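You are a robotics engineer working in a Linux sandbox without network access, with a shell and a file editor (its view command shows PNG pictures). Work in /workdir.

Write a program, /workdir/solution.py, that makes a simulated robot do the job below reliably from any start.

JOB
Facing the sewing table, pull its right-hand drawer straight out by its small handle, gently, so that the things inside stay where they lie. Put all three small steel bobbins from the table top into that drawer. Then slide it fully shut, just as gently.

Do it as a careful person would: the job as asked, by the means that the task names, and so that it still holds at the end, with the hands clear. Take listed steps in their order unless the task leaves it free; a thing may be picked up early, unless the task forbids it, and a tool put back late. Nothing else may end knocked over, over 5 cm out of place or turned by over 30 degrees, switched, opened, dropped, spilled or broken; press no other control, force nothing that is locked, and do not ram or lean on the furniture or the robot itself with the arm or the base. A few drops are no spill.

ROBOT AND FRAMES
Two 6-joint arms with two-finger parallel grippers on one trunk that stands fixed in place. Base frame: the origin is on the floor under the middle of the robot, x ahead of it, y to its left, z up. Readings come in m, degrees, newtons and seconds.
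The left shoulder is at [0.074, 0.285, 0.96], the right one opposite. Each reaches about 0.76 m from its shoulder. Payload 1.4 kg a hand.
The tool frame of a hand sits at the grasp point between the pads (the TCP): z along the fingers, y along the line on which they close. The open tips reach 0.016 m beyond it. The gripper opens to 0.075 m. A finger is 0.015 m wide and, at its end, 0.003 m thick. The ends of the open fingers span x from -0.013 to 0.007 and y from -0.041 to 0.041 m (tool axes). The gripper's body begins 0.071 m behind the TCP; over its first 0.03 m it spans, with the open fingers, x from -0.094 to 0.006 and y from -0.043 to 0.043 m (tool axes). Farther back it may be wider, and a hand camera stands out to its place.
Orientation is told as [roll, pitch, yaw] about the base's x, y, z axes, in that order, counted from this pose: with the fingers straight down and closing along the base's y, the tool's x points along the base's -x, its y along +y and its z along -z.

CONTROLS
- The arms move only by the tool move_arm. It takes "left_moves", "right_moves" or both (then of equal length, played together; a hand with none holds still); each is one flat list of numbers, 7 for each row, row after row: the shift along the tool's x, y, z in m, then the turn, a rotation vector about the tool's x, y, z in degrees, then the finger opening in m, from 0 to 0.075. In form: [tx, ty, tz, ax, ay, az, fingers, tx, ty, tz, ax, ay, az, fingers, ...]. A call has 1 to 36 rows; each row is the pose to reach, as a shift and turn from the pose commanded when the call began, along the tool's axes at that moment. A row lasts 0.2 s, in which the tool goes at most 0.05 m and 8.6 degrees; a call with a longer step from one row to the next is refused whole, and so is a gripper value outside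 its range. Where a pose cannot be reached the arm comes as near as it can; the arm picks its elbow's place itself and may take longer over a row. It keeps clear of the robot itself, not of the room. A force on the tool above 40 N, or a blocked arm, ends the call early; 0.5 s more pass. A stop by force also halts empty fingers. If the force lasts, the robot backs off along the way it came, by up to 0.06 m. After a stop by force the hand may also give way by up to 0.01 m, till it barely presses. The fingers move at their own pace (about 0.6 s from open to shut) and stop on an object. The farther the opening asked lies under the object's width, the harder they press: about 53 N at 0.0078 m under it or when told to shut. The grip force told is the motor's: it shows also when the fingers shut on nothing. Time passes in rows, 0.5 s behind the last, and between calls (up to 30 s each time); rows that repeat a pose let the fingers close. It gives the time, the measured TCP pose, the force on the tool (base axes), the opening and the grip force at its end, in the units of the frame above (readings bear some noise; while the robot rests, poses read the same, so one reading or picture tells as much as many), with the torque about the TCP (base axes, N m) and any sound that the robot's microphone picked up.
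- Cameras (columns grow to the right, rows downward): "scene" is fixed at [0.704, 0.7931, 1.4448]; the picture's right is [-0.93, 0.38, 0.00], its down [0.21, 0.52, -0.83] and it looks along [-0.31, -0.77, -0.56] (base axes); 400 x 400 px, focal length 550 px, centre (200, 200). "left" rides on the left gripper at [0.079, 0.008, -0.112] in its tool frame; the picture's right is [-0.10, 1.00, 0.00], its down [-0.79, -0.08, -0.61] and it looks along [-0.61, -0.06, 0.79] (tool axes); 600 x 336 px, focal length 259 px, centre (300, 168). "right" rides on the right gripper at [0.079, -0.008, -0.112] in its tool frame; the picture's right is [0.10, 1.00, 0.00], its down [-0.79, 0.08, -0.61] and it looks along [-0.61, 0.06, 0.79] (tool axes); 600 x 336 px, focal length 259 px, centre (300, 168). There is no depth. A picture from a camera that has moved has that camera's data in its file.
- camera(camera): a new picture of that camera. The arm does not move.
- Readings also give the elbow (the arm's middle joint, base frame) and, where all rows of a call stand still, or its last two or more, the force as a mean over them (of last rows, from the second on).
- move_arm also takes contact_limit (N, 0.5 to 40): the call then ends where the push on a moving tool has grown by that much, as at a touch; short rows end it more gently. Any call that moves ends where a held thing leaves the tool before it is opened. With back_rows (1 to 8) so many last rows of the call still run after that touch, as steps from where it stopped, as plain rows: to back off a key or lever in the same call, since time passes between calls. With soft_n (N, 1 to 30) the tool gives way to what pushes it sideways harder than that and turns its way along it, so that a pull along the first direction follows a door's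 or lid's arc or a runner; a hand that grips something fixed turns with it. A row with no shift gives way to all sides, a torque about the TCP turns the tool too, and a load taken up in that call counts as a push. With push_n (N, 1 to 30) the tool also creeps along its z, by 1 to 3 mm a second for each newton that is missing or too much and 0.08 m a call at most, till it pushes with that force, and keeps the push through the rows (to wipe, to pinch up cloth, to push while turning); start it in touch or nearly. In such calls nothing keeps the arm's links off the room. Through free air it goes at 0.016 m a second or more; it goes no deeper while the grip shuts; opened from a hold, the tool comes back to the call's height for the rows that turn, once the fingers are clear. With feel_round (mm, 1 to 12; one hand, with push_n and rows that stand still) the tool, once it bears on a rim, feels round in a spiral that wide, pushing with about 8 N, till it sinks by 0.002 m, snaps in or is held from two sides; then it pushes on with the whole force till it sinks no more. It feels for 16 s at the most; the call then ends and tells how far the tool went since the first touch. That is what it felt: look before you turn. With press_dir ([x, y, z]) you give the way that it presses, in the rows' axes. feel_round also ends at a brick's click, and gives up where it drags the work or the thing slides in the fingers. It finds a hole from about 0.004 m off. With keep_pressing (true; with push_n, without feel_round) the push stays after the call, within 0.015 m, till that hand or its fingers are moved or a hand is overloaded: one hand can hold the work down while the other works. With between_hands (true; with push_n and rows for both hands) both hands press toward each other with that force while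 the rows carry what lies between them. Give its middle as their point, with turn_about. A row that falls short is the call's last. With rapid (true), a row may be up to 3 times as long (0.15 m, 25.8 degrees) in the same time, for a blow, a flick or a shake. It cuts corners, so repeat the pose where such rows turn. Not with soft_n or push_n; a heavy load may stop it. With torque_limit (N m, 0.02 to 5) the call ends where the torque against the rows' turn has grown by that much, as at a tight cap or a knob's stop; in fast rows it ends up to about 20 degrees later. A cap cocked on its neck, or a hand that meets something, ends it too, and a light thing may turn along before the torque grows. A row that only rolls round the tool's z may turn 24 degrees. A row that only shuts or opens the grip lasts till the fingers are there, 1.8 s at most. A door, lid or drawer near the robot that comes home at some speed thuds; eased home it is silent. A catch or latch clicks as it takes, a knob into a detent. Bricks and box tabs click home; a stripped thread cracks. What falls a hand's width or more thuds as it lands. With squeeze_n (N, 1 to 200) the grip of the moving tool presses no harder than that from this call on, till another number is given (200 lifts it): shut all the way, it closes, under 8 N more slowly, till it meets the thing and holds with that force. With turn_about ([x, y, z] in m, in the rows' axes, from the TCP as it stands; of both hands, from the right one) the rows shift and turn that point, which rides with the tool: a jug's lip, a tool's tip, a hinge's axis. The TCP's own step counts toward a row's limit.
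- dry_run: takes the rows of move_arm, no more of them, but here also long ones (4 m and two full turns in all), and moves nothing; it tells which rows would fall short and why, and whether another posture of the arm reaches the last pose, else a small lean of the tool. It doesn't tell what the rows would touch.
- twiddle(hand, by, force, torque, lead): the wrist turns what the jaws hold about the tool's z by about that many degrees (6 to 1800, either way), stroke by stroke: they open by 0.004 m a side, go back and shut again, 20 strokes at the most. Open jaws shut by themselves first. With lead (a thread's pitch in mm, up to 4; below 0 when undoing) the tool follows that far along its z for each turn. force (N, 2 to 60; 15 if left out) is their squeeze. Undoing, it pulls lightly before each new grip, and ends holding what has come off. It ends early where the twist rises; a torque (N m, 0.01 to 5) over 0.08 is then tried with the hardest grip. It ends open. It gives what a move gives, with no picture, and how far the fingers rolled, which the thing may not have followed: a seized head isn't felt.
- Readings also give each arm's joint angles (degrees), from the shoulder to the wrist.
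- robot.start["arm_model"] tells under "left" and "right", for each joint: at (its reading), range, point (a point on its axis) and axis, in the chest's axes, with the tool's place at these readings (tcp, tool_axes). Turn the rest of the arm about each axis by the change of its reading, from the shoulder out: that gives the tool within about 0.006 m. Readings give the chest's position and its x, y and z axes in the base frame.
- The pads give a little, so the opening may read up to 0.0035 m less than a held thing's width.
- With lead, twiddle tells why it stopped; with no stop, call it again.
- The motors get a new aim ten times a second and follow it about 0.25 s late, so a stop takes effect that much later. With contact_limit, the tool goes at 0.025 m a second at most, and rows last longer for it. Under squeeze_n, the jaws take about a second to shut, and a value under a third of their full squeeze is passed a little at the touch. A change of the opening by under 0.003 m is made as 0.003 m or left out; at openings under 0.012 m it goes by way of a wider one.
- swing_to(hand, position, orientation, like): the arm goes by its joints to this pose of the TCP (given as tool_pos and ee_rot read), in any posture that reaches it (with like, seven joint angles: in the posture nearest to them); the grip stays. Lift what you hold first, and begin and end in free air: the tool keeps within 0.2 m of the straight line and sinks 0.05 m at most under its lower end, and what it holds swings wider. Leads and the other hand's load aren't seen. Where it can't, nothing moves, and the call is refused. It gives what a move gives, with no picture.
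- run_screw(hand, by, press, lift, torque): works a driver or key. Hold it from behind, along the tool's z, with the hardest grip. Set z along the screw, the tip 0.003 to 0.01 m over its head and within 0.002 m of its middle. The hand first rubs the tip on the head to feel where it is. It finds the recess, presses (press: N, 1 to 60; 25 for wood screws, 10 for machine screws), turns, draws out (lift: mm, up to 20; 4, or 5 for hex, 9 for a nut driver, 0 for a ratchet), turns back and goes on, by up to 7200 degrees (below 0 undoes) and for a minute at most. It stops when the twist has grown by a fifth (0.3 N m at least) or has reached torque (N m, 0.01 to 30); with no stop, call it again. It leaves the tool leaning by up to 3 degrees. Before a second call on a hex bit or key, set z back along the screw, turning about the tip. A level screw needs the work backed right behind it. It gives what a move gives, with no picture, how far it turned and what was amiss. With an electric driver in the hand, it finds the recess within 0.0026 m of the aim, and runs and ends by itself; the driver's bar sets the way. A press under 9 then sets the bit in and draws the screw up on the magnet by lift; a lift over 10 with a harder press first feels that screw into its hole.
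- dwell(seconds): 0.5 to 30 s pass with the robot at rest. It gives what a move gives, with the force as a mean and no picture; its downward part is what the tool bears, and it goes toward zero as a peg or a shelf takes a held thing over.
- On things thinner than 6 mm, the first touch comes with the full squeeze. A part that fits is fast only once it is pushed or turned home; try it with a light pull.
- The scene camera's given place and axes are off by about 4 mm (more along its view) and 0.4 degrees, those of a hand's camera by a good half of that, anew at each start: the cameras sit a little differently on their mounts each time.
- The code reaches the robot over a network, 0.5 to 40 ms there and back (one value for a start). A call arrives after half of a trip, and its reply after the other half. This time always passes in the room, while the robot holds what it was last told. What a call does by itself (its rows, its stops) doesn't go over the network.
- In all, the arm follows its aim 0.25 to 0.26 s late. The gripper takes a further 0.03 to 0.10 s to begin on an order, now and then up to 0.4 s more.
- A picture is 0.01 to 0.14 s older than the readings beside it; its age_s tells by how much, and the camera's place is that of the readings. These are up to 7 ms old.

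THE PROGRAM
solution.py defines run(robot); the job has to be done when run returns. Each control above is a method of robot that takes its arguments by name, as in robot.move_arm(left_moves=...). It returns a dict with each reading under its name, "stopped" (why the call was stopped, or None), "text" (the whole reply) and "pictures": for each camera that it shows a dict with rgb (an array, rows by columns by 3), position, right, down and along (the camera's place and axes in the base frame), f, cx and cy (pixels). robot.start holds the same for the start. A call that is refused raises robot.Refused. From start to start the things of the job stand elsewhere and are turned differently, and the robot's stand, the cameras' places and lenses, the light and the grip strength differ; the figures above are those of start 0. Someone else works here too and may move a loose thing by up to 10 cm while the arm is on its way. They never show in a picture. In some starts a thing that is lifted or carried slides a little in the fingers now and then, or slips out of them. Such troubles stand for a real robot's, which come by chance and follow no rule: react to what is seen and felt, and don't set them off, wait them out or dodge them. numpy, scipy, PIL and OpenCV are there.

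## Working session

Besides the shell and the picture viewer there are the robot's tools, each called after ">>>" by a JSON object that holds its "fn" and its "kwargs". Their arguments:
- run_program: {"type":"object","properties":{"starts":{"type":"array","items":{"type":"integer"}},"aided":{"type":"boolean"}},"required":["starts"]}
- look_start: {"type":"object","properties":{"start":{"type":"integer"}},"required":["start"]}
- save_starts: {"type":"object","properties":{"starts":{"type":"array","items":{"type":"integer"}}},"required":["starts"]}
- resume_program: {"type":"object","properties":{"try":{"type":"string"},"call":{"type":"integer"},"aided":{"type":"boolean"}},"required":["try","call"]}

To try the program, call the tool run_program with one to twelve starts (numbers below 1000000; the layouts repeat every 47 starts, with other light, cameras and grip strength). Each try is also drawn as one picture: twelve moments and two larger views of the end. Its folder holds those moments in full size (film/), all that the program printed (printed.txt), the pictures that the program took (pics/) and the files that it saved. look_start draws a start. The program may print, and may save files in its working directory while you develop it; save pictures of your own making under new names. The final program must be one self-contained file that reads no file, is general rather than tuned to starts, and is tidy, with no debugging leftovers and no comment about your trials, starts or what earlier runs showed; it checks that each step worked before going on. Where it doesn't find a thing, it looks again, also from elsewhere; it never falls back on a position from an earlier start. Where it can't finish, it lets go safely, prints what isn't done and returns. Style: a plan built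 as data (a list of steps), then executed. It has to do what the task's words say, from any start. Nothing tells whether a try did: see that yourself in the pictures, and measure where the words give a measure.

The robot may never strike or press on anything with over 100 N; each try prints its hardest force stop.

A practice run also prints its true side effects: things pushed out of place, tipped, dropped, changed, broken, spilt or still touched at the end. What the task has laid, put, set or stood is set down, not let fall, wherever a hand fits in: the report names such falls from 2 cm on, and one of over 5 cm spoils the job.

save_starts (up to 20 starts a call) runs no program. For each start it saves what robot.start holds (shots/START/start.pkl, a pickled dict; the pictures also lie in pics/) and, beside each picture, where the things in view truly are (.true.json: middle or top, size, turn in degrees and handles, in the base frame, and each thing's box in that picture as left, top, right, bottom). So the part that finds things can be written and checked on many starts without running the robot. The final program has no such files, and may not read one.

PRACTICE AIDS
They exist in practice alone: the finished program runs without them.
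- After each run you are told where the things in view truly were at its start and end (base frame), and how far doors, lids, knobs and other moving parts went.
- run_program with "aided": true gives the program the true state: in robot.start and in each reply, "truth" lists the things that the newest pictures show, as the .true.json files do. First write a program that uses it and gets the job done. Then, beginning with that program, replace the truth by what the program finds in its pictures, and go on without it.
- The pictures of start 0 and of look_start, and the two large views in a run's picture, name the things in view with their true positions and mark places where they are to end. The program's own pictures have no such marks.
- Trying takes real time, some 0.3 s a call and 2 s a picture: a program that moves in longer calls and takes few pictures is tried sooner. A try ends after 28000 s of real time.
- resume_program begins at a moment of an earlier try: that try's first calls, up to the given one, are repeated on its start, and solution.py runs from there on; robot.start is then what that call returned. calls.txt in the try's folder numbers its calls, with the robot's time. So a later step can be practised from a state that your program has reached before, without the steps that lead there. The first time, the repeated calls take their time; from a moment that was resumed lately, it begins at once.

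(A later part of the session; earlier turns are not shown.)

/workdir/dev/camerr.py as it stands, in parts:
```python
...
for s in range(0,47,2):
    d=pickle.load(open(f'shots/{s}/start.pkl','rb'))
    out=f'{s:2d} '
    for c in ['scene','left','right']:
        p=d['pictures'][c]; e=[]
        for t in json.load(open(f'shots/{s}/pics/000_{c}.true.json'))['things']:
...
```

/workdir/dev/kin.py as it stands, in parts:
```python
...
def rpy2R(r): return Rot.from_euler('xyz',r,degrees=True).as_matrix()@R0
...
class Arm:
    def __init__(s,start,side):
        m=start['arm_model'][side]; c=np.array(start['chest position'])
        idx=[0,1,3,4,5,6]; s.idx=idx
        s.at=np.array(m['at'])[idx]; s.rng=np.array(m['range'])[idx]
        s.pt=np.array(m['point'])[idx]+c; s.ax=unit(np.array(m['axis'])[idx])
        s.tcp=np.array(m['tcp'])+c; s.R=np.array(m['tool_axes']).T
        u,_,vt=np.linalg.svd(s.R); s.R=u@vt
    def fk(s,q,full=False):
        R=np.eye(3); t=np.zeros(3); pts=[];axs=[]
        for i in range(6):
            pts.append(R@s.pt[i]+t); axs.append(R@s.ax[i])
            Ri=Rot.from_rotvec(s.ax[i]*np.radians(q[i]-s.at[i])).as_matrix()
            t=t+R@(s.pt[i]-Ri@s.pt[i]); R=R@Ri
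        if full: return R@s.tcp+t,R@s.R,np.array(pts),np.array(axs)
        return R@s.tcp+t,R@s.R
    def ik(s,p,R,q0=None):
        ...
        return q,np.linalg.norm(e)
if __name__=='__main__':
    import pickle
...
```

View /workdir/dev/a.jpg

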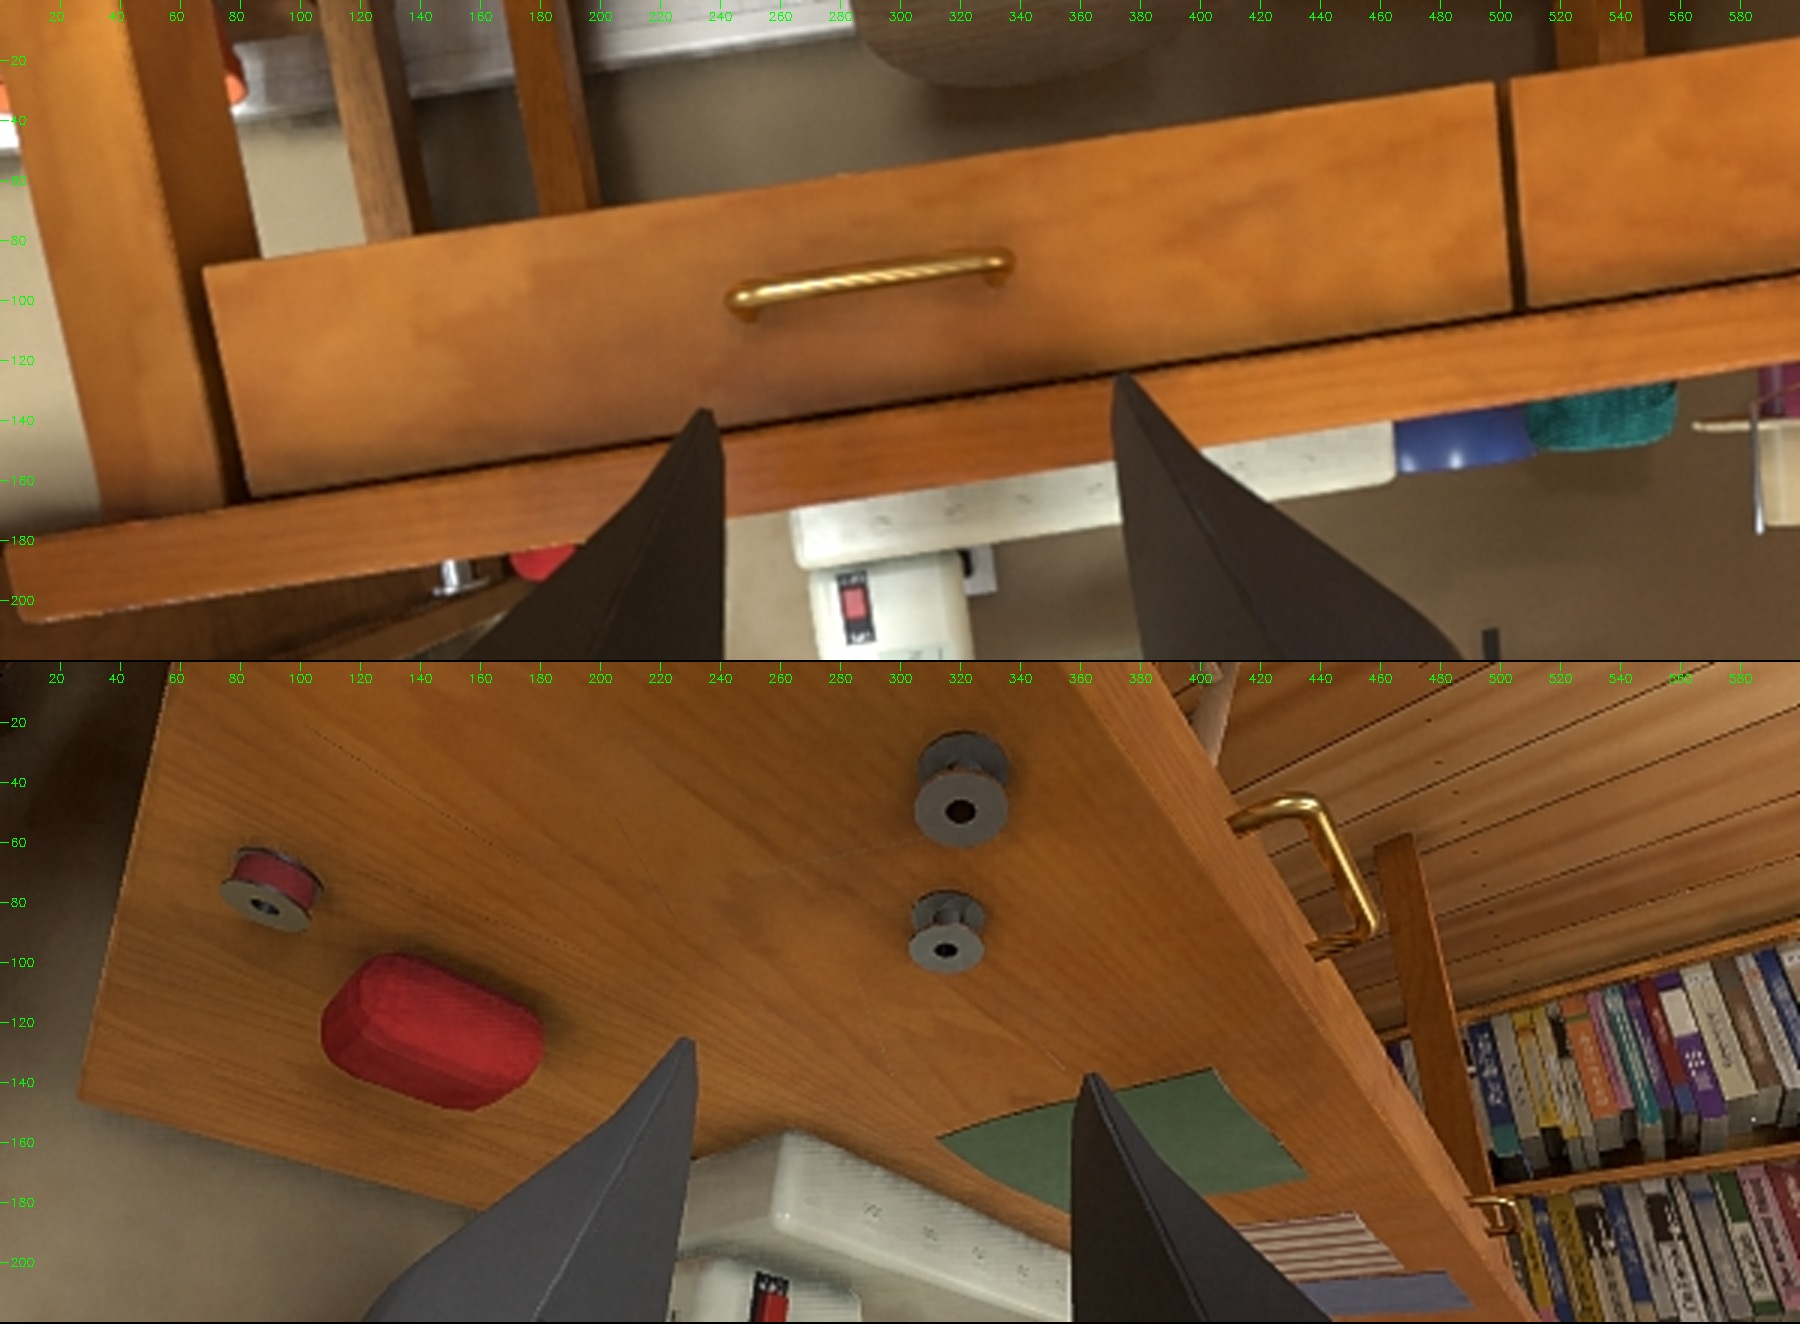

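```bash
cd /workdir; cat > dev/mosaic.py <<'E'
import json,pickle,numpy as np,cv2
from scipy.spatial.transform import Rotation as Rot
U=np.array([1,-1,0])/2**.5; V=np.array([1,1,0])/2**.5
def proj(p,X,R=None):
    R=np.array([p['right'],p['down'],p['along']]) if R is None else R
    d=(np.array(X)-p['position'])@R.T
    return np.stack([p['cx']+p['f']*d[...,0]/d[...,2],p['cy']+p['f']*d[...,1]/d[...,2]],-1)
def truth(s):
    for c in ['scene','left','right']:
        for t in json.load(open(f'/workdir/shots/{s}/pics/000_{c}.true.json'))['things']:
            if t['name']=='sewing table right drawer':
                h=np.array(t['handles'][0]); return h
if __name__=='__main__':
    outs=[]
    for plane in ['top','bench','front']:
        st=[]
        for s in range(47):
            d=pickle.load(open(f'shots/{s}/start.pkl','rb')); p=d['pictures']['scene']; H=truth(s); H[2]=0
            e=[np.array([(t['box'][0]+t['box'][2])/2,(t['box'][1]+t['box'][3])/2])-proj(p,t['centre']) for t in json.load(open(f'shots/{s}/pics/000_scene.true.json'))['things'] if t['name']=='bobbin' and 'box' in t]
            if not e: continue
            e=np.mean(e,0)
            vv,uu=np.meshgrid(np.arange(0.6,-1.0,-0.001),np.arange(0.7,-0.1,-0.001))
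            if plane!='front': X=H+uu[...,None]*U+vv[...,None]*V+[0,0,0.75 if plane=='top' else 0.85]
            else:
                if (p['position']-H)@U>-0.3: continue
                vv,zz=np.meshgrid(np.arange(0.6,-1.0,-0.001),np.arange(0.9,0.5,-0.001))
                X=H+0.03*U+vv[...,None]*V+zz[...,None]*[0,0,1]
            q=(proj(p,X)+e-0.5).astype(np.float32)
            im=cv2.remap(p['rgb'].astype(np.float32),q[...,0],q[...,1],cv2.INTER_CUBIC,borderValue=(np.nan,)*3)
            st.append(im.astype(np.float16))
        m=np.nan_to_num(np.nanmedian(np.array(st),0)).clip(0,255).astype(np.uint8)[:,:,::-1].copy()
        for x in range(0,1600,100): cv2.line(m,(x,0),(x,10),(0,255,0)); cv2.putText(m,f'{0.6-x/1000:.1f}',(x-10,24),0,0.45,(0,255,0))
        for y in range(0,m.shape[0],100): cv2.line(m,(0,y),(10,y),(0,255,0)); cv2.putText(m,f'{(0.7 if plane!="front" else 0.9)-y/1000:.1f}',(12,y+4),0,0.45,(0,255,0))
        outs.append(m)
    a=outs[0].copy(); a[:,1020:]=outs[1][:,1020:]
    cv2.imwrite('dev/a.jpg',np.vstack([a,outs[2]]))
E
python3 dev/mosaic.py 2>&1 | tail -3
```

```text
/workdir/dev/mosaic.py:31: RuntimeWarning: All-NaN slice encountered
  m=np.nan_to_num(np.nanmedian(np.array(st),0)).clip(0,255).astype(np.uint8)[:,:,::-1].copy()
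```

View /workdir/dev/a.jpg

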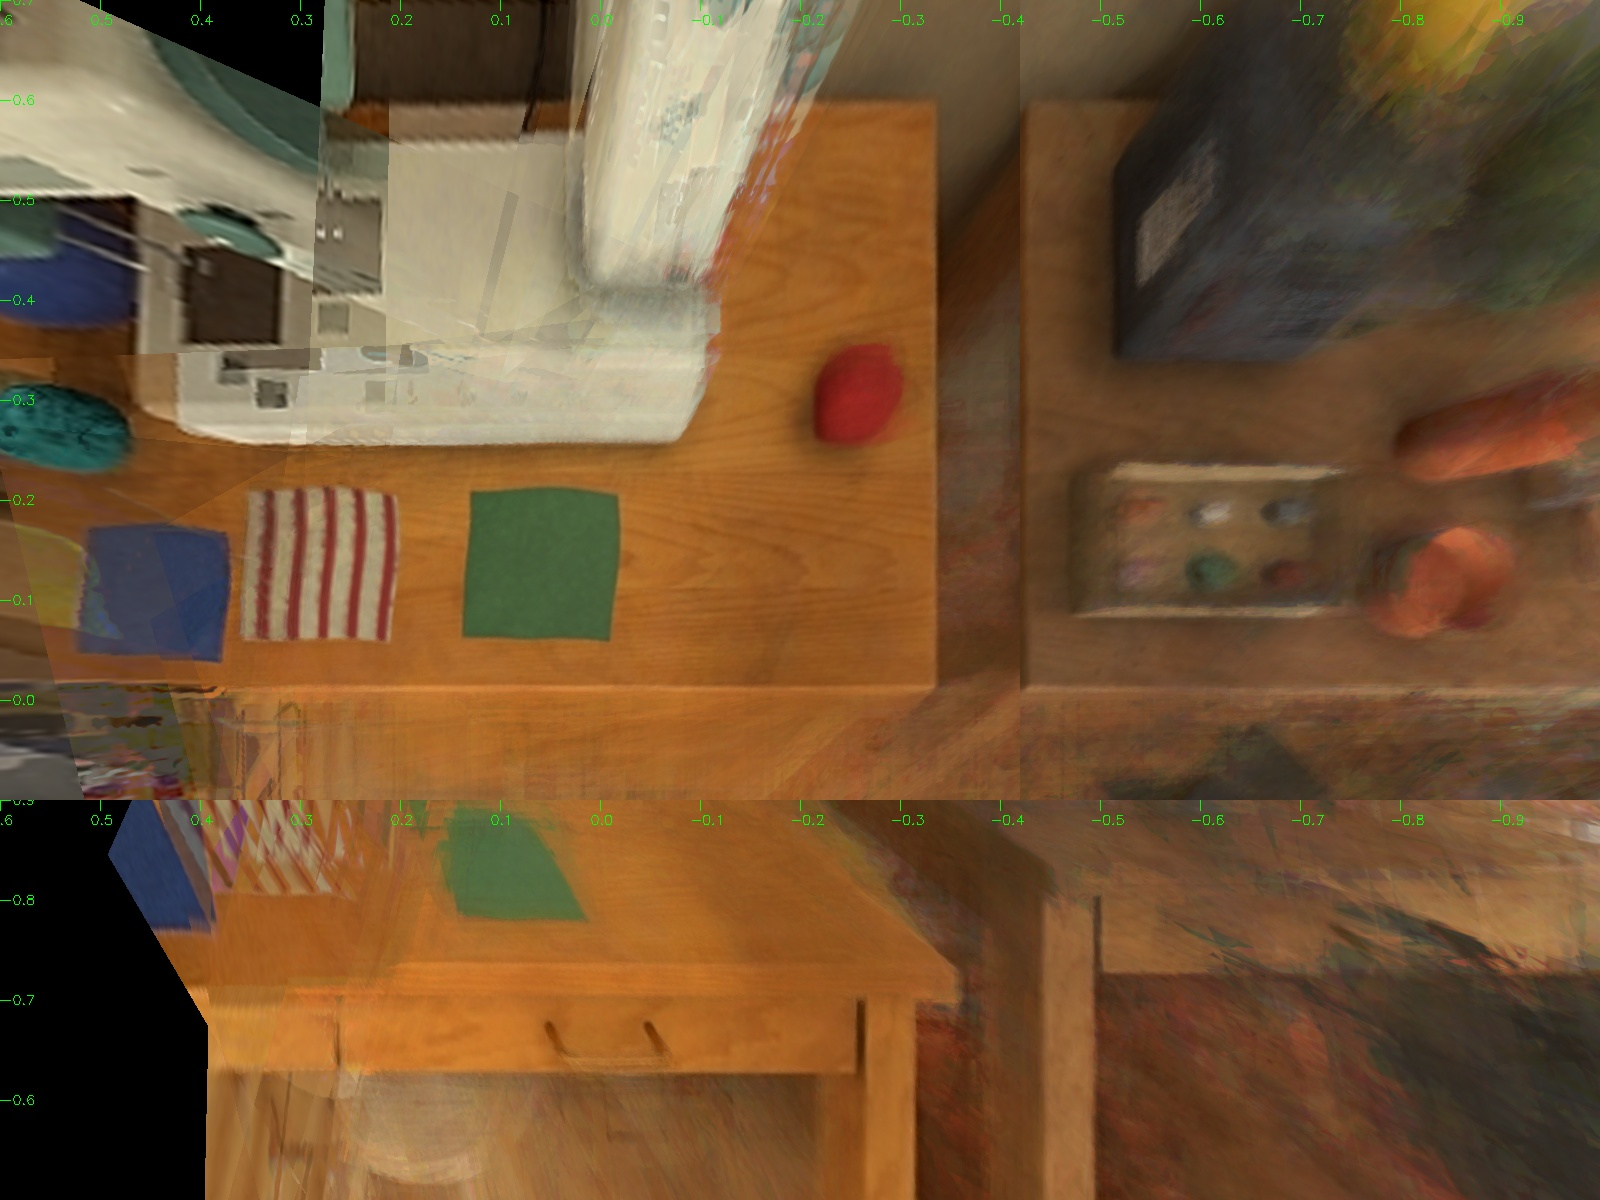

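```bash
cd /workdir; cat > dev/edges.py <<'E'
import numpy as np,cv2,pickle,json
from scipy.spatial.transform import Rotation as Rot
from scipy.optimize import least_squares
from scipy import ndimage as ndi
G0=dict(tu0=0.012,tu1=0.60,tv0=-0.335,tv1=0.865,tz0=0.72,fu=0.03,fw=0.255,fz0=0.625,fz1=0.717,lu=0.032,lv=-0.315,lw=0.05,dv=0.52,hw=0.05,hr=0.005,lu1=0.58)
def boxes(g,out=0):
    B=[[g['tu0'],g['tv0'],g['tz0'],g['tu1'],g['tv1'],0.75],
       [g['fu']-out,-g['fw'],g['fz0'],g['fu']+0.018-out,g['fw'],g['fz1']],
       [g['fu'],g['dv']-g['fw'],g['fz0'],g['fu']+0.018,g['dv']+g['fw'],g['fz1']],
       [g['lu'],g['lv'],0,g['lu']+g['lw'],g['lv']+g['lw'],g['tz0']],
       [g['lu'],g['dv']-g['lv']-g['lw'],0,g['lu']+g['lw'],g['dv']-g['lv'],g['tz0']],
       ]
    return np.array(B).reshape(-1,2,3)
OCC=np.array([[0.255,-0.09,0.75,0.45,0.35,1.05],[0.01,-1.6,0.73,0.6,-0.42,0.85],[0.05,-0.29,0.63,0.56,0.8,0.72]]).reshape(-1,2,3)
def samples(B,n=None):
    P=[];D=[]
    for lo,hi in B:
        for ax in range(3):
            a,b=[k for k in range(3) if k!=ax]
            m=n.pop(0) if n else max(2,int((hi[ax]-lo[ax])/0.008))
            t=(np.arange(m)+.5)/m
            for i in (0,1):
                for j in (0,1):
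                    p=np.zeros((m,3)); p[:,ax]=lo[ax]+t*(hi[ax]-lo[ax]); p[:,a]=(lo,hi)[i][a]; p[:,b]=(lo,hi)[j][b]
                    P.append(p); D.append(np.tile(np.eye(3)[ax],(m,1)))
    return np.vstack(P),np.vstack(D)
def counts(B): return [max(2,int((hi[ax]-lo[ax])/0.008)) for lo,hi in B for ax in range(3)]
def visible(P,C,B):
    d=P-C; d=np.where(np.abs(d)<1e-9,1e-9,d); ok=np.ones(len(P),bool)
    for lo,hi in B:
        t0=(lo+3e-4-C)/d; t1=(hi-3e-4-C)/d
        a=np.minimum(t0,t1).max(1); b=np.maximum(t0,t1).min(1)
        ok&=~((a<b)&(b>0)&(a<1))
    return ok
def project(P,C,R,K):
    d=(P-C)@R
    return K[1:]+K[0]*d[...,:2]/np.maximum(d[...,2:],1e-3)-0.5
def grad(rgb,sig=0.8):
    L=np.log(rgb.astype(np.float32)+20); L=cv2.GaussianBlur(L,(0,0),sig)
    return cv2.Sobel(L,cv2.CV_32F,1,0)/8,cv2.Sobel(L,cv2.CV_32F,0,1)/8
def look(im,q): return cv2.remap(im,q[...,0].astype(np.float32),q[...,1].astype(np.float32),cv2.INTER_LINEAR)
def hand_mask(name):
    m=np.zeros((336,600),np.uint8)
    if name=='scene': return np.zeros((400,400),bool)
    pl=np.array([(225,116),(243,120),(238,232),(346,240),(350,130),(370,125),(410,175),(490,245),(490,336),(80,336),(80,245),(130,190),(190,150)])
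    if name=='left': pl=np.c_[600-pl[:,0],pl[:,1]]
    cv2.fillPoly(m,[pl],1); return m>0
class View:
    def __init__(s,pic,name,H,yaw=-45):
        s.name=name; s.rgb=pic['rgb']; s.K=np.array([pic['f'],pic['cx'],pic['cy']])
        s.T=Rot.from_euler('z',yaw,degrees=True).as_matrix(); s.H=np.array([H[0],H[1],0])
        R=np.array([pic['right'],pic['down'],pic['along']]).T; u,_,vt=np.linalg.svd(R); R=u@vt
        s.C0=s.T.T@(np.array(pic['position'])-s.H); s.R0=s.T.T@R
        s.x=np.zeros(6); s.g=grad(s.rgb); s.mask=hand_mask(name)
    def pose(s,x=None):
        x=s.x if x is None else x
        return s.C0+x[3:],Rot.from_rotvec(x[:3]).as_matrix()@s.R0
    def pts(s,P,D,B):
        C,R=s.pose(); q=project(P,C,R,s.K); h,w=s.mask.shape
        ok=visible(P,C,B)&(((P-C)@R)[:,2]>0.03)&(q[:,0]>2)&(q[:,0]<w-3)&(q[:,1]>2)&(q[:,1]<h-3)
        i=np.nonzero(ok)[0]; i=i[~s.mask[q[i,1].astype(int),q[i,0].astype(int)]]
        t=project(P[i]+1e-3*D[i],C,R,s.K)-q[i]; l=np.linalg.norm(t,axis=1); t/=l[:,None]
        return i,q[i],np.c_[-t[:,1],t[:,0]],l
    def coarse(s,P,D,B,span=9):
        i,q,n,l=s.pts(P,D,B); gx,gy=grad(s.rgb,1.0)
        maps=[]
        mag=np.sqrt((gx**2+gy**2).sum(2))
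        for k in range(12):
            a=k*np.pi/12; e=np.linalg.norm(gx*np.cos(a)+gy*np.sin(a),axis=2); o=np.linalg.norm(-gx*np.sin(a)+gy*np.cos(a),axis=2)
            m=np.clip(e-1.5*o,0,0.06); m[s.mask]=0.01
            maps.append(cv2.GaussianBlur(cv2.dilate(m,np.ones((3,3))),(0,0),1.2))
        maps=np.array(maps); k=np.round(np.arctan2(n[:,1],n[:,0])/np.pi*12).astype(int)%12
        g=np.radians(np.arange(-span,span+.1,.6)); rv=np.stack(np.meshgrid(g,g,g),-1).reshape(-1,3)
        rv=rv[np.linalg.norm(rv,axis=1)<np.radians(span)]
        C,R=s.pose(); Rs=Rot.from_rotvec(rv).as_matrix()@R
        d=np.einsum('nj,rjk->rnk',P[i]-C,Rs); qq=s.K[1:]+s.K[0]*d[...,:2]/d[...,2:]
        h,w=s.mask.shape
        sc=(maps[k,qq[...,1].astype(int).clip(0,h-1),qq[...,0].astype(int).clip(0,w-1)]*np.minimum(l,1)).sum(1)
        s.x[:3]=rv[sc.argmax()]
    def match(s,P,D,B,rng):
        i,q,n,l=s.pts(P,D,B); t=np.arange(-rng,rng+.1,.5); Q=q[:,None]+t[:,None]*n[:,None]
        e=np.linalg.norm(look(s.g[0],Q)*n[:,None,:1]+look(s.g[1],Q)*n[:,None,1:],axis=2)
        k=(e*np.exp(-.5*(t/rng/1.2)**2)).argmax(1); r=np.arange(len(i)); ok=(k>0)&(k<len(t)-1)&(e[r,k]>0.015); k=k.clip(1,len(t)-2)
        a,b,c=e[r,k-1],e[r,k],e[r,k+1]; off=t[k]+.5*np.clip(.5*(a-c)/np.minimum(a-2*b+c,-1e-9),-1,1)
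        s.m=(i[ok],(q+off[:,None]*n)[ok],n[ok],np.minimum(l[ok],1)**.5*np.minimum(b[ok]/0.05,1)**.5); s.nvis=len(i)
    def res(s,P,x=None):
        i,q,n,w=s.m; return ((project(P[i],*s.pose(x),s.K)-q)*n).sum(1)*w
    def draw(s,P,D,B,sc=1):
        im=cv2.resize(s.rgb[:,:,::-1],None,fx=sc,fy=sc,interpolation=cv2.INTER_CUBIC); i,q,n,l=s.pts(P,D,B)
        for p in q: cv2.circle(im,tuple(((p+.5)*sc).astype(int).tolist()),1,(255,255,0),-1)
        return im
E
cat > dev/fit1.py <<'E'
import sys; sys.path.insert(0,'dev')
from edges import *
np.set_printoptions(precision=1,suppress=True,linewidth=150)
log=pickle.load(open('runs/005_start0/log.pkl','rb'))
H=[0.6403,-0.0641]
vs=[View(p,n,H) for c in log for n,p in c[2].get('pictures',{}).items()]
g=dict(G0); B=boxes(g); cnt=counts(B); P,D=samples(B); BB=np.vstack([B,OCC])
def prior(v,x): return np.r_[x[:3]/np.radians(4 if v.name!='scene' else .4),x[3:]/0.005]
for v in vs:
    v.coarse(P,D,BB,9 if v.name!='scene' else 1.3)
    for rng in (6,4,3,2):
        v.match(P,D,BB,rng); v.x=least_squares(lambda x:np.r_[v.res(P,x),prior(v,x)],v.x,loss='soft_l1',x_scale=0.01).x
    print(v.name,np.degrees(v.x[:3]),v.x[3:]*1000,len(v.m[0]),v.nvis,np.median(np.abs(v.res(P))).round(2))
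ims=[v.draw(P,D,BB) for v in vs if v.name!='scene']
cv2.imwrite('dev/a.jpg',np.vstack([np.hstack(ims[i:i+3]) for i in range(0,12,3)]))
E
python3 dev/fit1.py
```

```text
scene [-0.4 -0.6  0.2] [-5.9  7.2  5.8] 495 505 0.2
right [-0.5 -2.6 -1.5] [-9.1 13.7  0. ] 494 521 0.31
left [ 1.4 -3.4 -2.4] [-5.3 -6.1  0. ] 438 441 0.17
right [ 0.3 -1.8 -2.1] [-11.3  10.8   5.4] 756 838 0.2
right [-0.6 -1.  -2.2] [-13.8  15.4  11.4] 571 649 0.18
right [-0.2 -0.7 -1.9] [-4.4  7.5 11.6] 541 687 0.29
right [-0.9 -0.9 -2.2] [-5.1 -2.   4.8] 353 386 0.23
right [-0.8 -2.2 -1.2] [-10.4   9.4   6.3] 491 544 0.29
left [ 3.9 -2.8 -1.3] [ 1.8 -4.5  2. ] 554 564 0.25
left [ 3.8 -3.2 -1.3] [ 0.3 -0.3  0.1] 517 570 0.27
left [ 3.8 -2.  -0.9] [ 2.5 -2.3 10.1] 433 457 0.43
left [ 3.4 -2.6 -0.4] [-5.2 -6.5 12.5] 278 278 0.25
left [ 3.6 -2.8 -2. ] [ 3.6 -2.4  0.9] 578 598 0.27
scene [-0.3 -0.7  0.2] [-5.1  6.8  5.3] 497 505 0.21
```

View /workdir/dev/a.jpg

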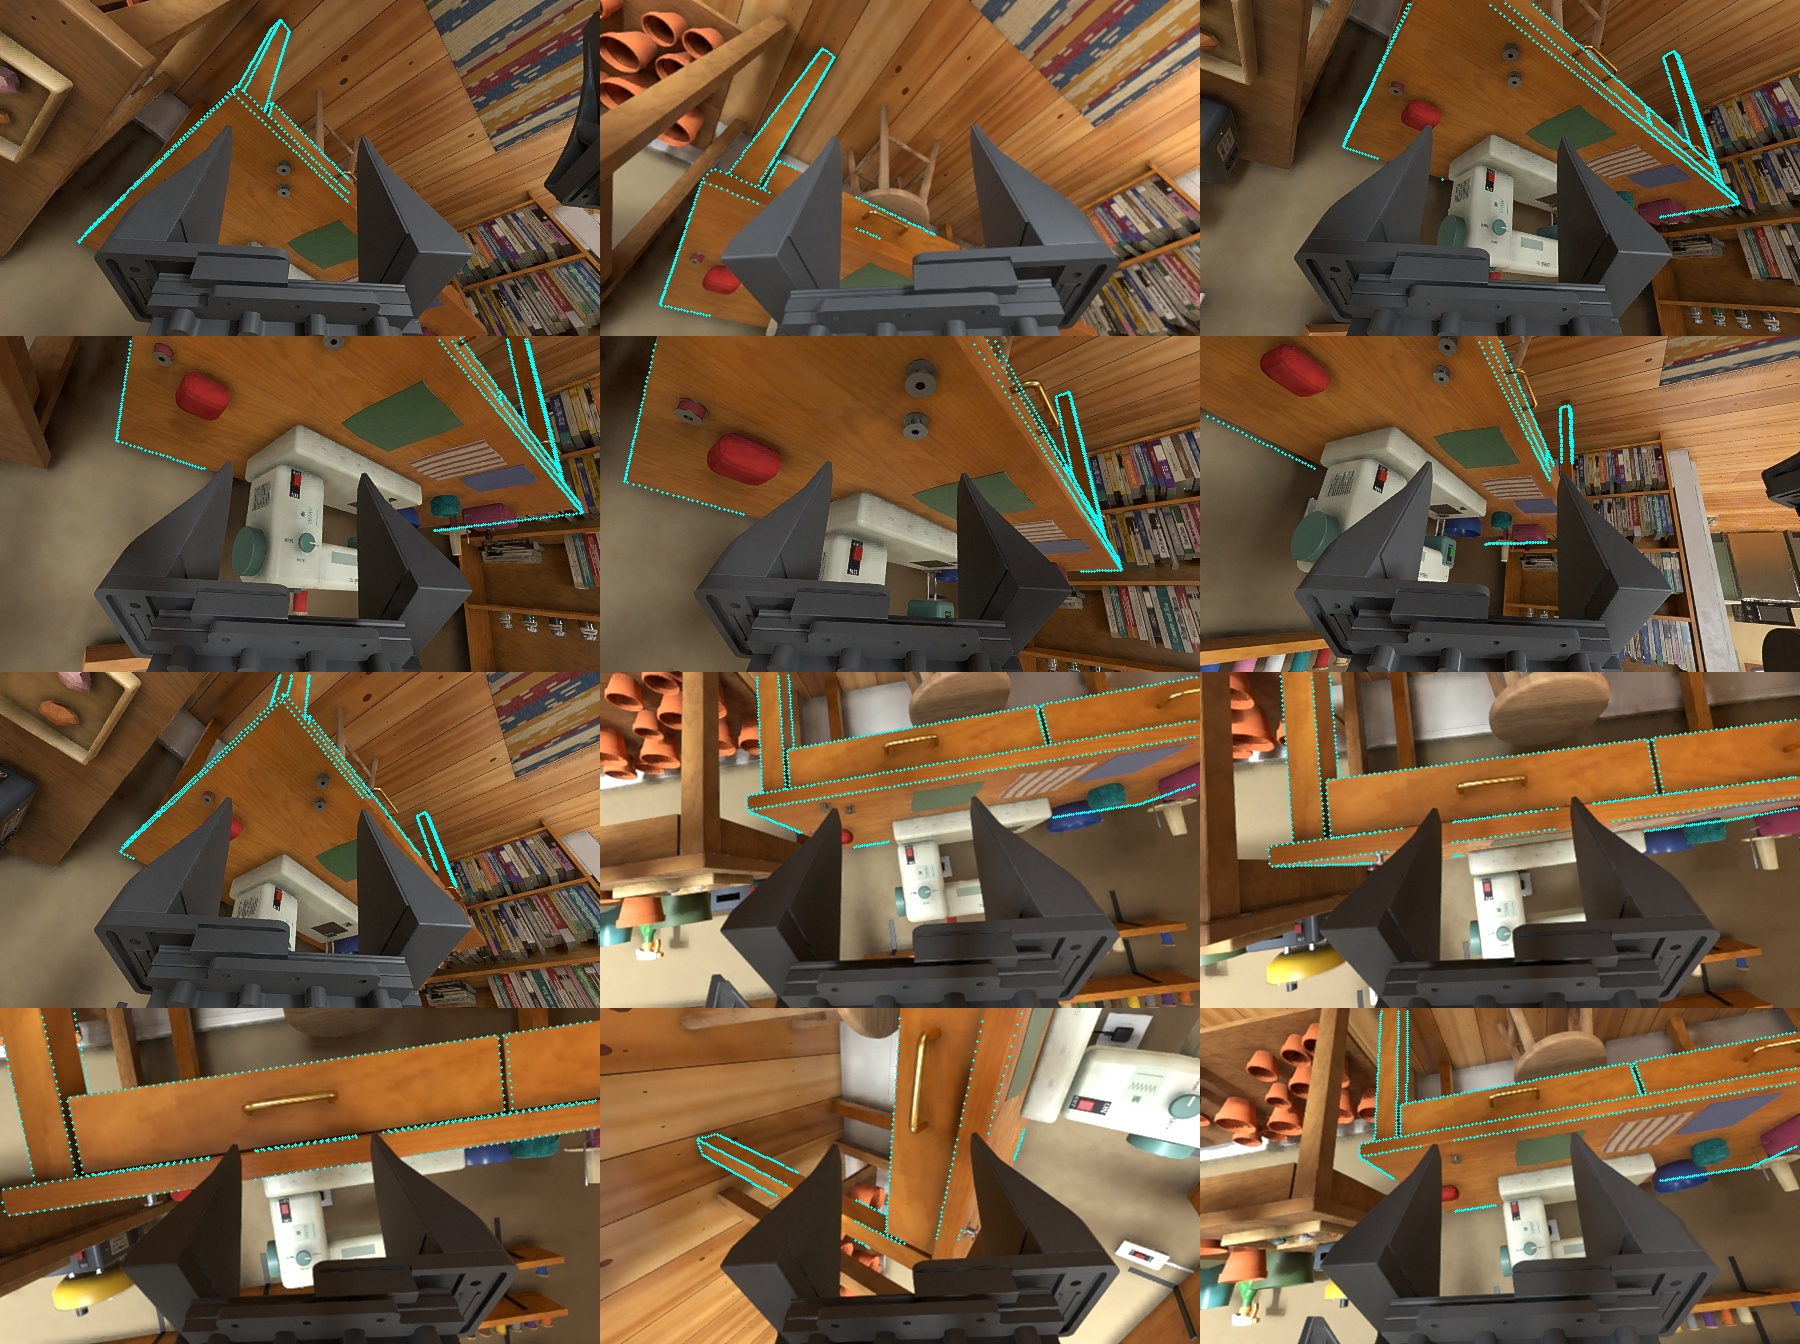

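```bash
cd /workdir; cat > dev/fit2.py <<'E'
import sys; sys.path.insert(0,'dev')
from edges import *
import edges
from mosaic import truth
from scipy.sparse import lil_matrix
np.set_printoptions(precision=1,suppress=True,linewidth=150)
T=Rot.from_euler('z',-45,degrees=True).as_matrix()
def snap(H):
    h=T.T@np.array([H[0],H[1],0]); h[0]=0.498+np.round((h[0]-0.498)/0.05)*0.05; h[1]=0.4075+np.round((h[1]-0.4075)/0.05)*0.05; return T@h
def bobs(s,H):
    o={}
    for c in ['scene','left','right']:
        for t in json.load(open(f'shots/{s}/pics/000_{c}.true.json'))['things']:
            if t['name']=='bobbin': o[tuple(t['centre'])]=1
    return (np.array(list(o))-H)@T
def extra(g,v):
    a=np.arange(24)*np.pi/12; P=[];D=[]
    for b in v.bobs:
        P.append(np.c_[b[0]+0.011*np.cos(a),b[1]+0.011*np.sin(a),0*a+0.764]); D.append(np.c_[-np.sin(a),np.cos(a),0*a])
    for p0,p1,m in [((0,-g['hw']+.012,.67),(0,g['hw']-.012,.67),20),((0.012,-g['hw'],.67),(0.027,-g['hw'],.67),6),((0.012,g['hw'],.67),(0.027,g['hw'],.67),6)]:
        p=np.linspace(p0,p1,m); d=np.subtract(p1,p0); d/=np.linalg.norm(d); n=np.cross(d,p-v.C0); n/=np.linalg.norm(n,axis=1)[:,None]
        for sg in (-1,1): P.append(p+sg*g['hr']*n); D.append(np.tile(d,(m,1)))
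    return np.vstack(P),np.vstack(D)
if __name__=='__main__':
    vs=[]
    log=pickle.load(open('runs/005_start0/log.pkl','rb')); H=snap(truth(0))
    for c in log:
        for n,p in c[2].get('pictures',{}).items(): v=View(p,n,H); v.bobs=bobs(0,H); vs.append(v)
    for s in range(1,20):
        d=pickle.load(open(f'shots/{s}/start.pkl','rb')); H=snap(truth(s))
        for n in ['scene']: v=View(d['pictures'][n],n,H); v.bobs=bobs(s,H); vs.append(v)
    g=dict(G0); B=boxes(g); cnt=counts(B)
    def model(g):
        B=boxes(g); P,D=samples(B,list(cnt)); return [tuple(np.vstack(z) for z in zip((P,D),extra(g,v))) for v in vs],np.vstack([B,OCC])
    def prior(v,x): return np.r_[x[:3]/np.radians(4 if v.name!='scene' else .4),x[3:]/0.005]
    M,BB=model(g)
    for v,(P,D) in zip(vs,M):
        v.coarse(P,D,BB,9 if v.name!='scene' else 1.3)
        for rng in (6,4,3):
            v.match(P,D,BB,rng); v.x=least_squares(lambda x:np.r_[v.res(P,x),prior(v,x)],v.x,loss='soft_l1',x_scale=0.01).x
    keys=[k for k in g if k!='lu1']; nk=len(keys)
    for rng in (5,4,3,3,2,2,2):
        M,BB=model(g)
        for v,(P,D) in zip(vs,M): v.match(P,D,BB,rng)
        def f(z):
            gg=dict(g); gg.update(zip(keys,z[:nk])); M,_=model(gg)
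            return np.concatenate([np.r_[v.res(P,z[nk+6*i:nk+6*i+6]),0.5*prior(v,z[nk+6*i:nk+6*i+6])] for i,(v,(P,D)) in enumerate(zip(vs,M))])
        z=np.concatenate([[g[k] for k in keys]]+[v.x for v in vs]); ns=np.cumsum([0]+[len(v.m[0])+6 for v in vs])
        for it in range(3):
            r=f(z); J=np.zeros((len(r),len(z)))
            for k in range(nk): dz=z.copy(); dz[k]+=1e-5; J[:,k]=(f(dz)-r)/1e-5
            for k in range(6):
                dz=z.copy(); dz[nk+k::6]+=1e-5; d=(f(dz)-r)/1e-5
                for i in range(len(vs)): J[ns[i]:ns[i+1],nk+6*i+k]=d[ns[i]:ns[i+1]]
            w=1/(1+(r/0.7)**2); z=z-np.linalg.solve(J.T@(J*w[:,None])+1e2*np.eye(len(z)),J.T@(w*r))
        g.update(zip(keys,z[:nk]))
        for i,v in enumerate(vs): v.x=z[nk+6*i:nk+6*i+6]
    print({k:round(float(x),4) for k,x in g.items()}); json.dump(g,open('dev/geo.json','w'))
    M,BB=model(g)
    for v,(P,D) in zip(vs,M): print(v.name,np.degrees(v.x[:3]),v.x[3:]*1000,len(v.m[0]),v.nvis,np.median(np.abs(v.res(P))).round(2))
    ims=[vs[i].draw(*M[i],BB,3)[:600] for i in (5,10)]
    cv2.imwrite('dev/a.jpg',np.vstack(ims))
E
time python3 dev/fit2.py
```

```text
{'tu0': 0.014, 'tu1': 0.5944, 'tv0': -0.3379, 'tv1': 0.8971, 'tz0': 0.7172, 'fu': 0.0342, 'fw': 0.2616, 'fz0': 0.6204, 'fz1': 0.7162, 'lu': 0.0315, 'lv': -0.3176, 'lw': 0.0489, 'dv': 0.5292, 'hw': 0.0514, 'hr': 0.0, 'lu1': 0.58}
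scene [-0.7 -0.6 -0.2] [-2.6 21.   6.8] 626 639 0.17
right [-0.3 -2.5 -1.4] [-7.1  8.6  0.5] 540 576 0.23
left [ 1.4 -3.7 -2.4] [ -3.2 -10.9  -7.6] 510 518 0.18
right [ 0.8 -1.7 -1.9] [-8.   3.3  4.4] 878 979 0.17
right [ 0.2 -1.2 -1.8] [-8.8  4.5  3.7] 640 714 0.22
right [ 0.4 -1.4 -1.7] [-9.4  0.9  2.6] 770 845 0.19
right [ 0.2 -1.4 -2. ] [-7.7 -0.4  3.8] 476 510 0.21
right [-0.4 -1.8 -1.2] [-5.4  3.   4.4] 616 674 0.2
left [ 4.1 -2.6 -1. ] [ -3.  -10.1   4.5] 614 626 0.26
left [ 3.7 -3.2 -1.3] [-3.7 -0.1 -1.5] 527 553 0.28
left [ 3.9 -2.5 -0.3] [-2.7 -7.2  5.9] 467 477 0.21
left [ 3.8 -2.4  0.7] [-10.  -20.2  13.4] 329 342 0.19
left [ 3.9 -2.6 -1.6] [-0.8 -9.1  5.2] 652 676 0.22
scene [-0.6 -0.6 -0.2] [-2.5 21.   6.7] 628 639 0.17
scene [ 0.3 -0.2 -0.1] [-15.   16.6   6.3] 553 560 0.17
scene [-0.1 -0.2 -0.1] [-15.6  17.7   8.8] 643 649 0.14
scene [-1.2  0.7 -0.1] [ 14.2  28.1 -13.5] 418 464 0.39
scene [-0.4 -0.1  0.1] [-9.4  2.4  4.8] 609 647 0.16
scene [-0.4 -0.1  0.1] [  6.6  -8.3 -20.1] 575 595 0.19
scene [-1.5 -0.2 -0.1] [ -3.   20.1 -20.5] 571 633 0.13
scene [-1.2  0.5 -0.2] [ 11.6  11.5 -21.5] 424 486 0.28
scene [-0.2 -0.  -0.3] [-8.4 18.6 10. ] 614 649 0.17
scene [ 0.  -0.2 -0.4] [ 7.8  5.3 -2.2] 320 323 0.25
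scene [-0.1 -0.   0. ] [-9.  15.   2.7] 668 677 0.13
scene [-0.5 -0.   0.4] [-8.1  9.9  6.9] 611 633 0.15
scene [-0.3 -0.5  0.1] [-5.8  1.8 -1.5] 259 326 0.27
scene [-0.6  0.1 -0.3] [-1.1 23.2 -2.2] 654 678 0.13
scene [ 0.3  0.3 -0.1] [-22.7  20.4  16.4] 665 679 0.17
scene [-0.2  0.   0.1] [-6.8  2.6 -0. ] 651 651 0.2
scene [-0.3 -0.1 -0.3] [-3.   3.7 -8.9] 641 707 0.13
scene [-0.3 -0.  -0.3] [-15.7  16.    9.6] 637 665 0.15
scene [ 0.4 -0.1  0.3] [-4.9  0.5 27.1] 291 304 0.25
scene [-0.5  0.2  0.4] [-1.2 17.3 -3.2] 591 611 0.12
real	0m19.021s
user	0m19.689s
sys	0m2.058s
```

View /workdir/dev/a.jpg

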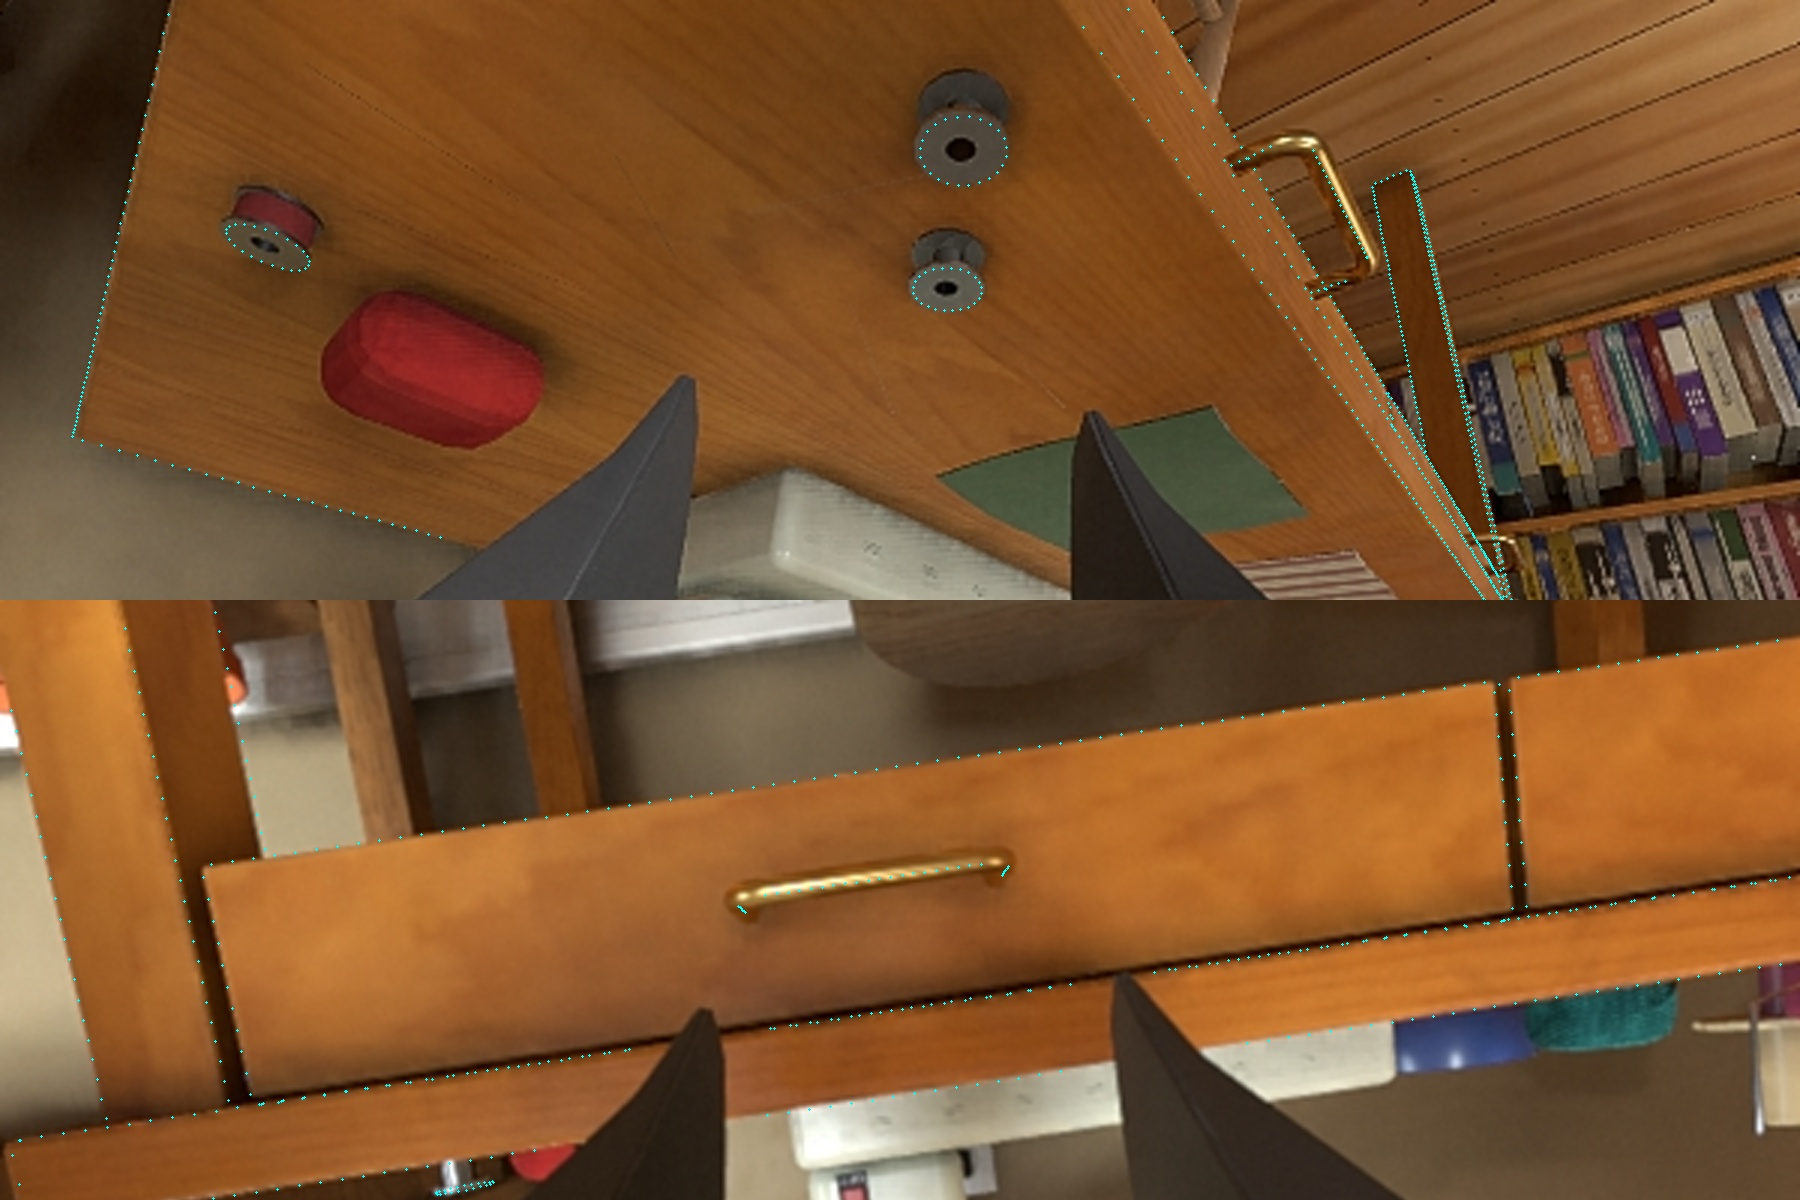

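```bash
cd /workdir; cat > dev/fit3.py <<'E'
import sys; sys.path.insert(0,'dev')
from fit2 import *
from kin import *
G=dict(tu0=0.014,tu1=0.594,tv0=-0.335,tv1=0.865,tz0=0.72,fu=0.034,fw=0.262,fz0=0.622,fz1=0.717,lu=0.034,lv=-0.315,lw=0.05,dv=0.53,hw=0.05,hr=0.0045,lu1=0.58)
def load(run,s):
    log=pickle.load(open(run+'/log.pkl','rb')); H=snap(truth(s%47)); vs=[]; last=None
    B=boxes(G); P,D=samples(B); k=P[:,2]>0.5; P,D=P[k],D[k]; BB=np.vstack([B,OCC])
    for c in log:
        if 'left_tool_pos' in c[2]: last=c[2]
        for n,p in c[2].get('pictures',{}).items():
            if n=='scene': continue
            v=View(p,n,H); v.bobs=bobs(s%47,H); v.read=last; v.pic=p
            e=extra(G,v); v.P,v.D=np.vstack([P,e[0]]),np.vstack([D,e[1]]); v.BB=BB
            v.coarse(v.P,v.D,BB,9)
            for rng in (7,5,4,3,2,2):
                v.match(v.P,v.D,BB,rng); v.x=least_squares(lambda x:np.r_[v.res(v.P,x),x[:3]/.07,x[3:]/.008],v.x,loss='soft_l1',x_scale=0.01).x
            vs.append(v)
    return log,vs
if __name__=='__main__':
  for run,s in zip(sys.argv[1::2],sys.argv[2::2]):
    log,vs=load(run,int(s))
    for side in ['left','right']:
        arm=Arm(log[0][2],side)
        for v in vs:
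            if v.name!=side: continue
            p=np.array(v.read[side+'_tool_pos']); R=rpy2R(v.read[side+'_ee_rot']); q=np.array(v.read[side+'_joint angles'])[arm.idx]
            C,Rc=v.pose(); C=v.T@C+v.H; Rc=v.T@Rc; dR=Rc@(v.T@v.R0).T
            pt=C+dR@(p-v.pic['position']); Rt=dR@R
            q0,_=arm.ik(p,R,q); qt,_=arm.ik(pt,Rt,q)
            print(side,'q',q,'dq',qt-q0,'dp base',1000*(pt-p),'tool',1000*(pt-p)@R,'drot tool',Rot.from_matrix(R.T@Rt).as_rotvec(degrees=True),'fk',1000*np.linalg.norm(arm.fk(q)[0]-p).round(4))
E
python3 dev/fit3.py runs/005_start0 0
```

```text
left q [47.5 24.4 88.2 67.9 90.5 47.3] dq [ 1.5 -0.6 -0.  -2.6  1.2 -1. ] dp base [  3.  -11.    2.1] tool [ -3.1 -11.   -2.2] drot tool [ 1.6 -3.1  2.5] fk 0.4
left q [ 19.1   3.1 126.4  13.4  74.  -20.3] dq [ 3.  -3.8  2.7 -2.8  3.5 -0.1] dp base [-4.7 -8.2 11.6] tool [-9.3 -9.1 -7.3] drot tool [-2.6 -2.4  3.3] fk 0.5
left q [ 22.   37.9 120.3 -21.6  77.3 -13. ] dq [ 1.9 -2.1  4.8 -6.8  2.8 -0.8] dp base [-5.1 -4.9  8.7] tool [-5.6 -7.  -6.7] drot tool [-2.3 -3.4  2.9] fk 0.4
left q [ 25.3  55.6 104.5 -33.8  78.   -8.9] dq [ 1.4 -2.7  2.6 -2.1  2.6 -2.1] dp base [-1.7 -4.2 16.4] tool [-14.2  -4.3  -8.4] drot tool [-1.8 -1.7  3.3] fk 0.6
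left q [ 30.5  58.6 110.6 -44.2  82.2 -85.3] dq [ 3.1 -1.6  4.7 -6.5  5.6 -0.2] dp base [-14.8  -5.8  14. ] tool [-15.    4.6 -14.2] drot tool [-3.4  2.8  2.2] fk 0.5
left q [ 21.2   5.9 107.7  38.5  78.4 -21.5] dq [ 2.5 -2.5  1.4 -2.4  2.7 -0.6] dp base [ 0.1 -8.7 10.6] tool [-10.8  -5.9  -6.1] drot tool [-2.5 -2.4  3.3] fk 0.4
right q [14.6 11.4 88.3 80.3 89.7 14.8] dq [ 2.3  3.5 -5.1  1.7  2.8  3.9] dp base [12.6 10.4  2.8] tool [-12.6  10.4  -2.7] drot tool [ 2.7 -0.7  1.6] fk 0.4
right q [ 16.2   1.1  95.   61.4 100.7  24.1] dq [ 1.8  0.2 -0.4 -0.5  2.8  2.9] dp base [3.7 5.3 2.1] tool [-3.3  5.9 -0.7] drot tool [ 1.5 -1.8  1.5] fk 0.6
right q [  9.2  16.   90.1  41.2 100.7  16.1] dq [ 2.1 -0.1 -0.7  0.6  3.2  2.8] dp base [-0.4  8.7  4.7] tool [-1.   8.5 -5. ] drot tool [ 1.8 -1.1  1.2] fk 0.4
right q [ 7.2 29.6 97.3 23.7 93.9  6.3] dq [ 1.4 -1.4  1.6 -1.1  2.6  2.3] dp base [-2.8  5.5  3.9] tool [ 0.5  5.5 -4.8] drot tool [ 1.7 -1.3  1.1] fk 0.3
right q [ 15.7  -0.3 102.3  46.7  88.1  -3.2] dq [ 3.1  2.7 -4.2  1.7  4.5  4. ] dp base [ 8.  12.7  5.8] tool [-13.1   9.3   1.1] drot tool [2.9 0.3 1.3] fk 0.1
right q [ 3.8  8.7 78.1 83.1 90.6  3.5] dq [ 2.4  1.6 -4.4  2.5  2.8  3.2] dp base [ 4.3  7.4 10.4] tool [-6.   7.4 -9.5] drot tool [ 2.3 -0.5  0.9] fk 0.5
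```

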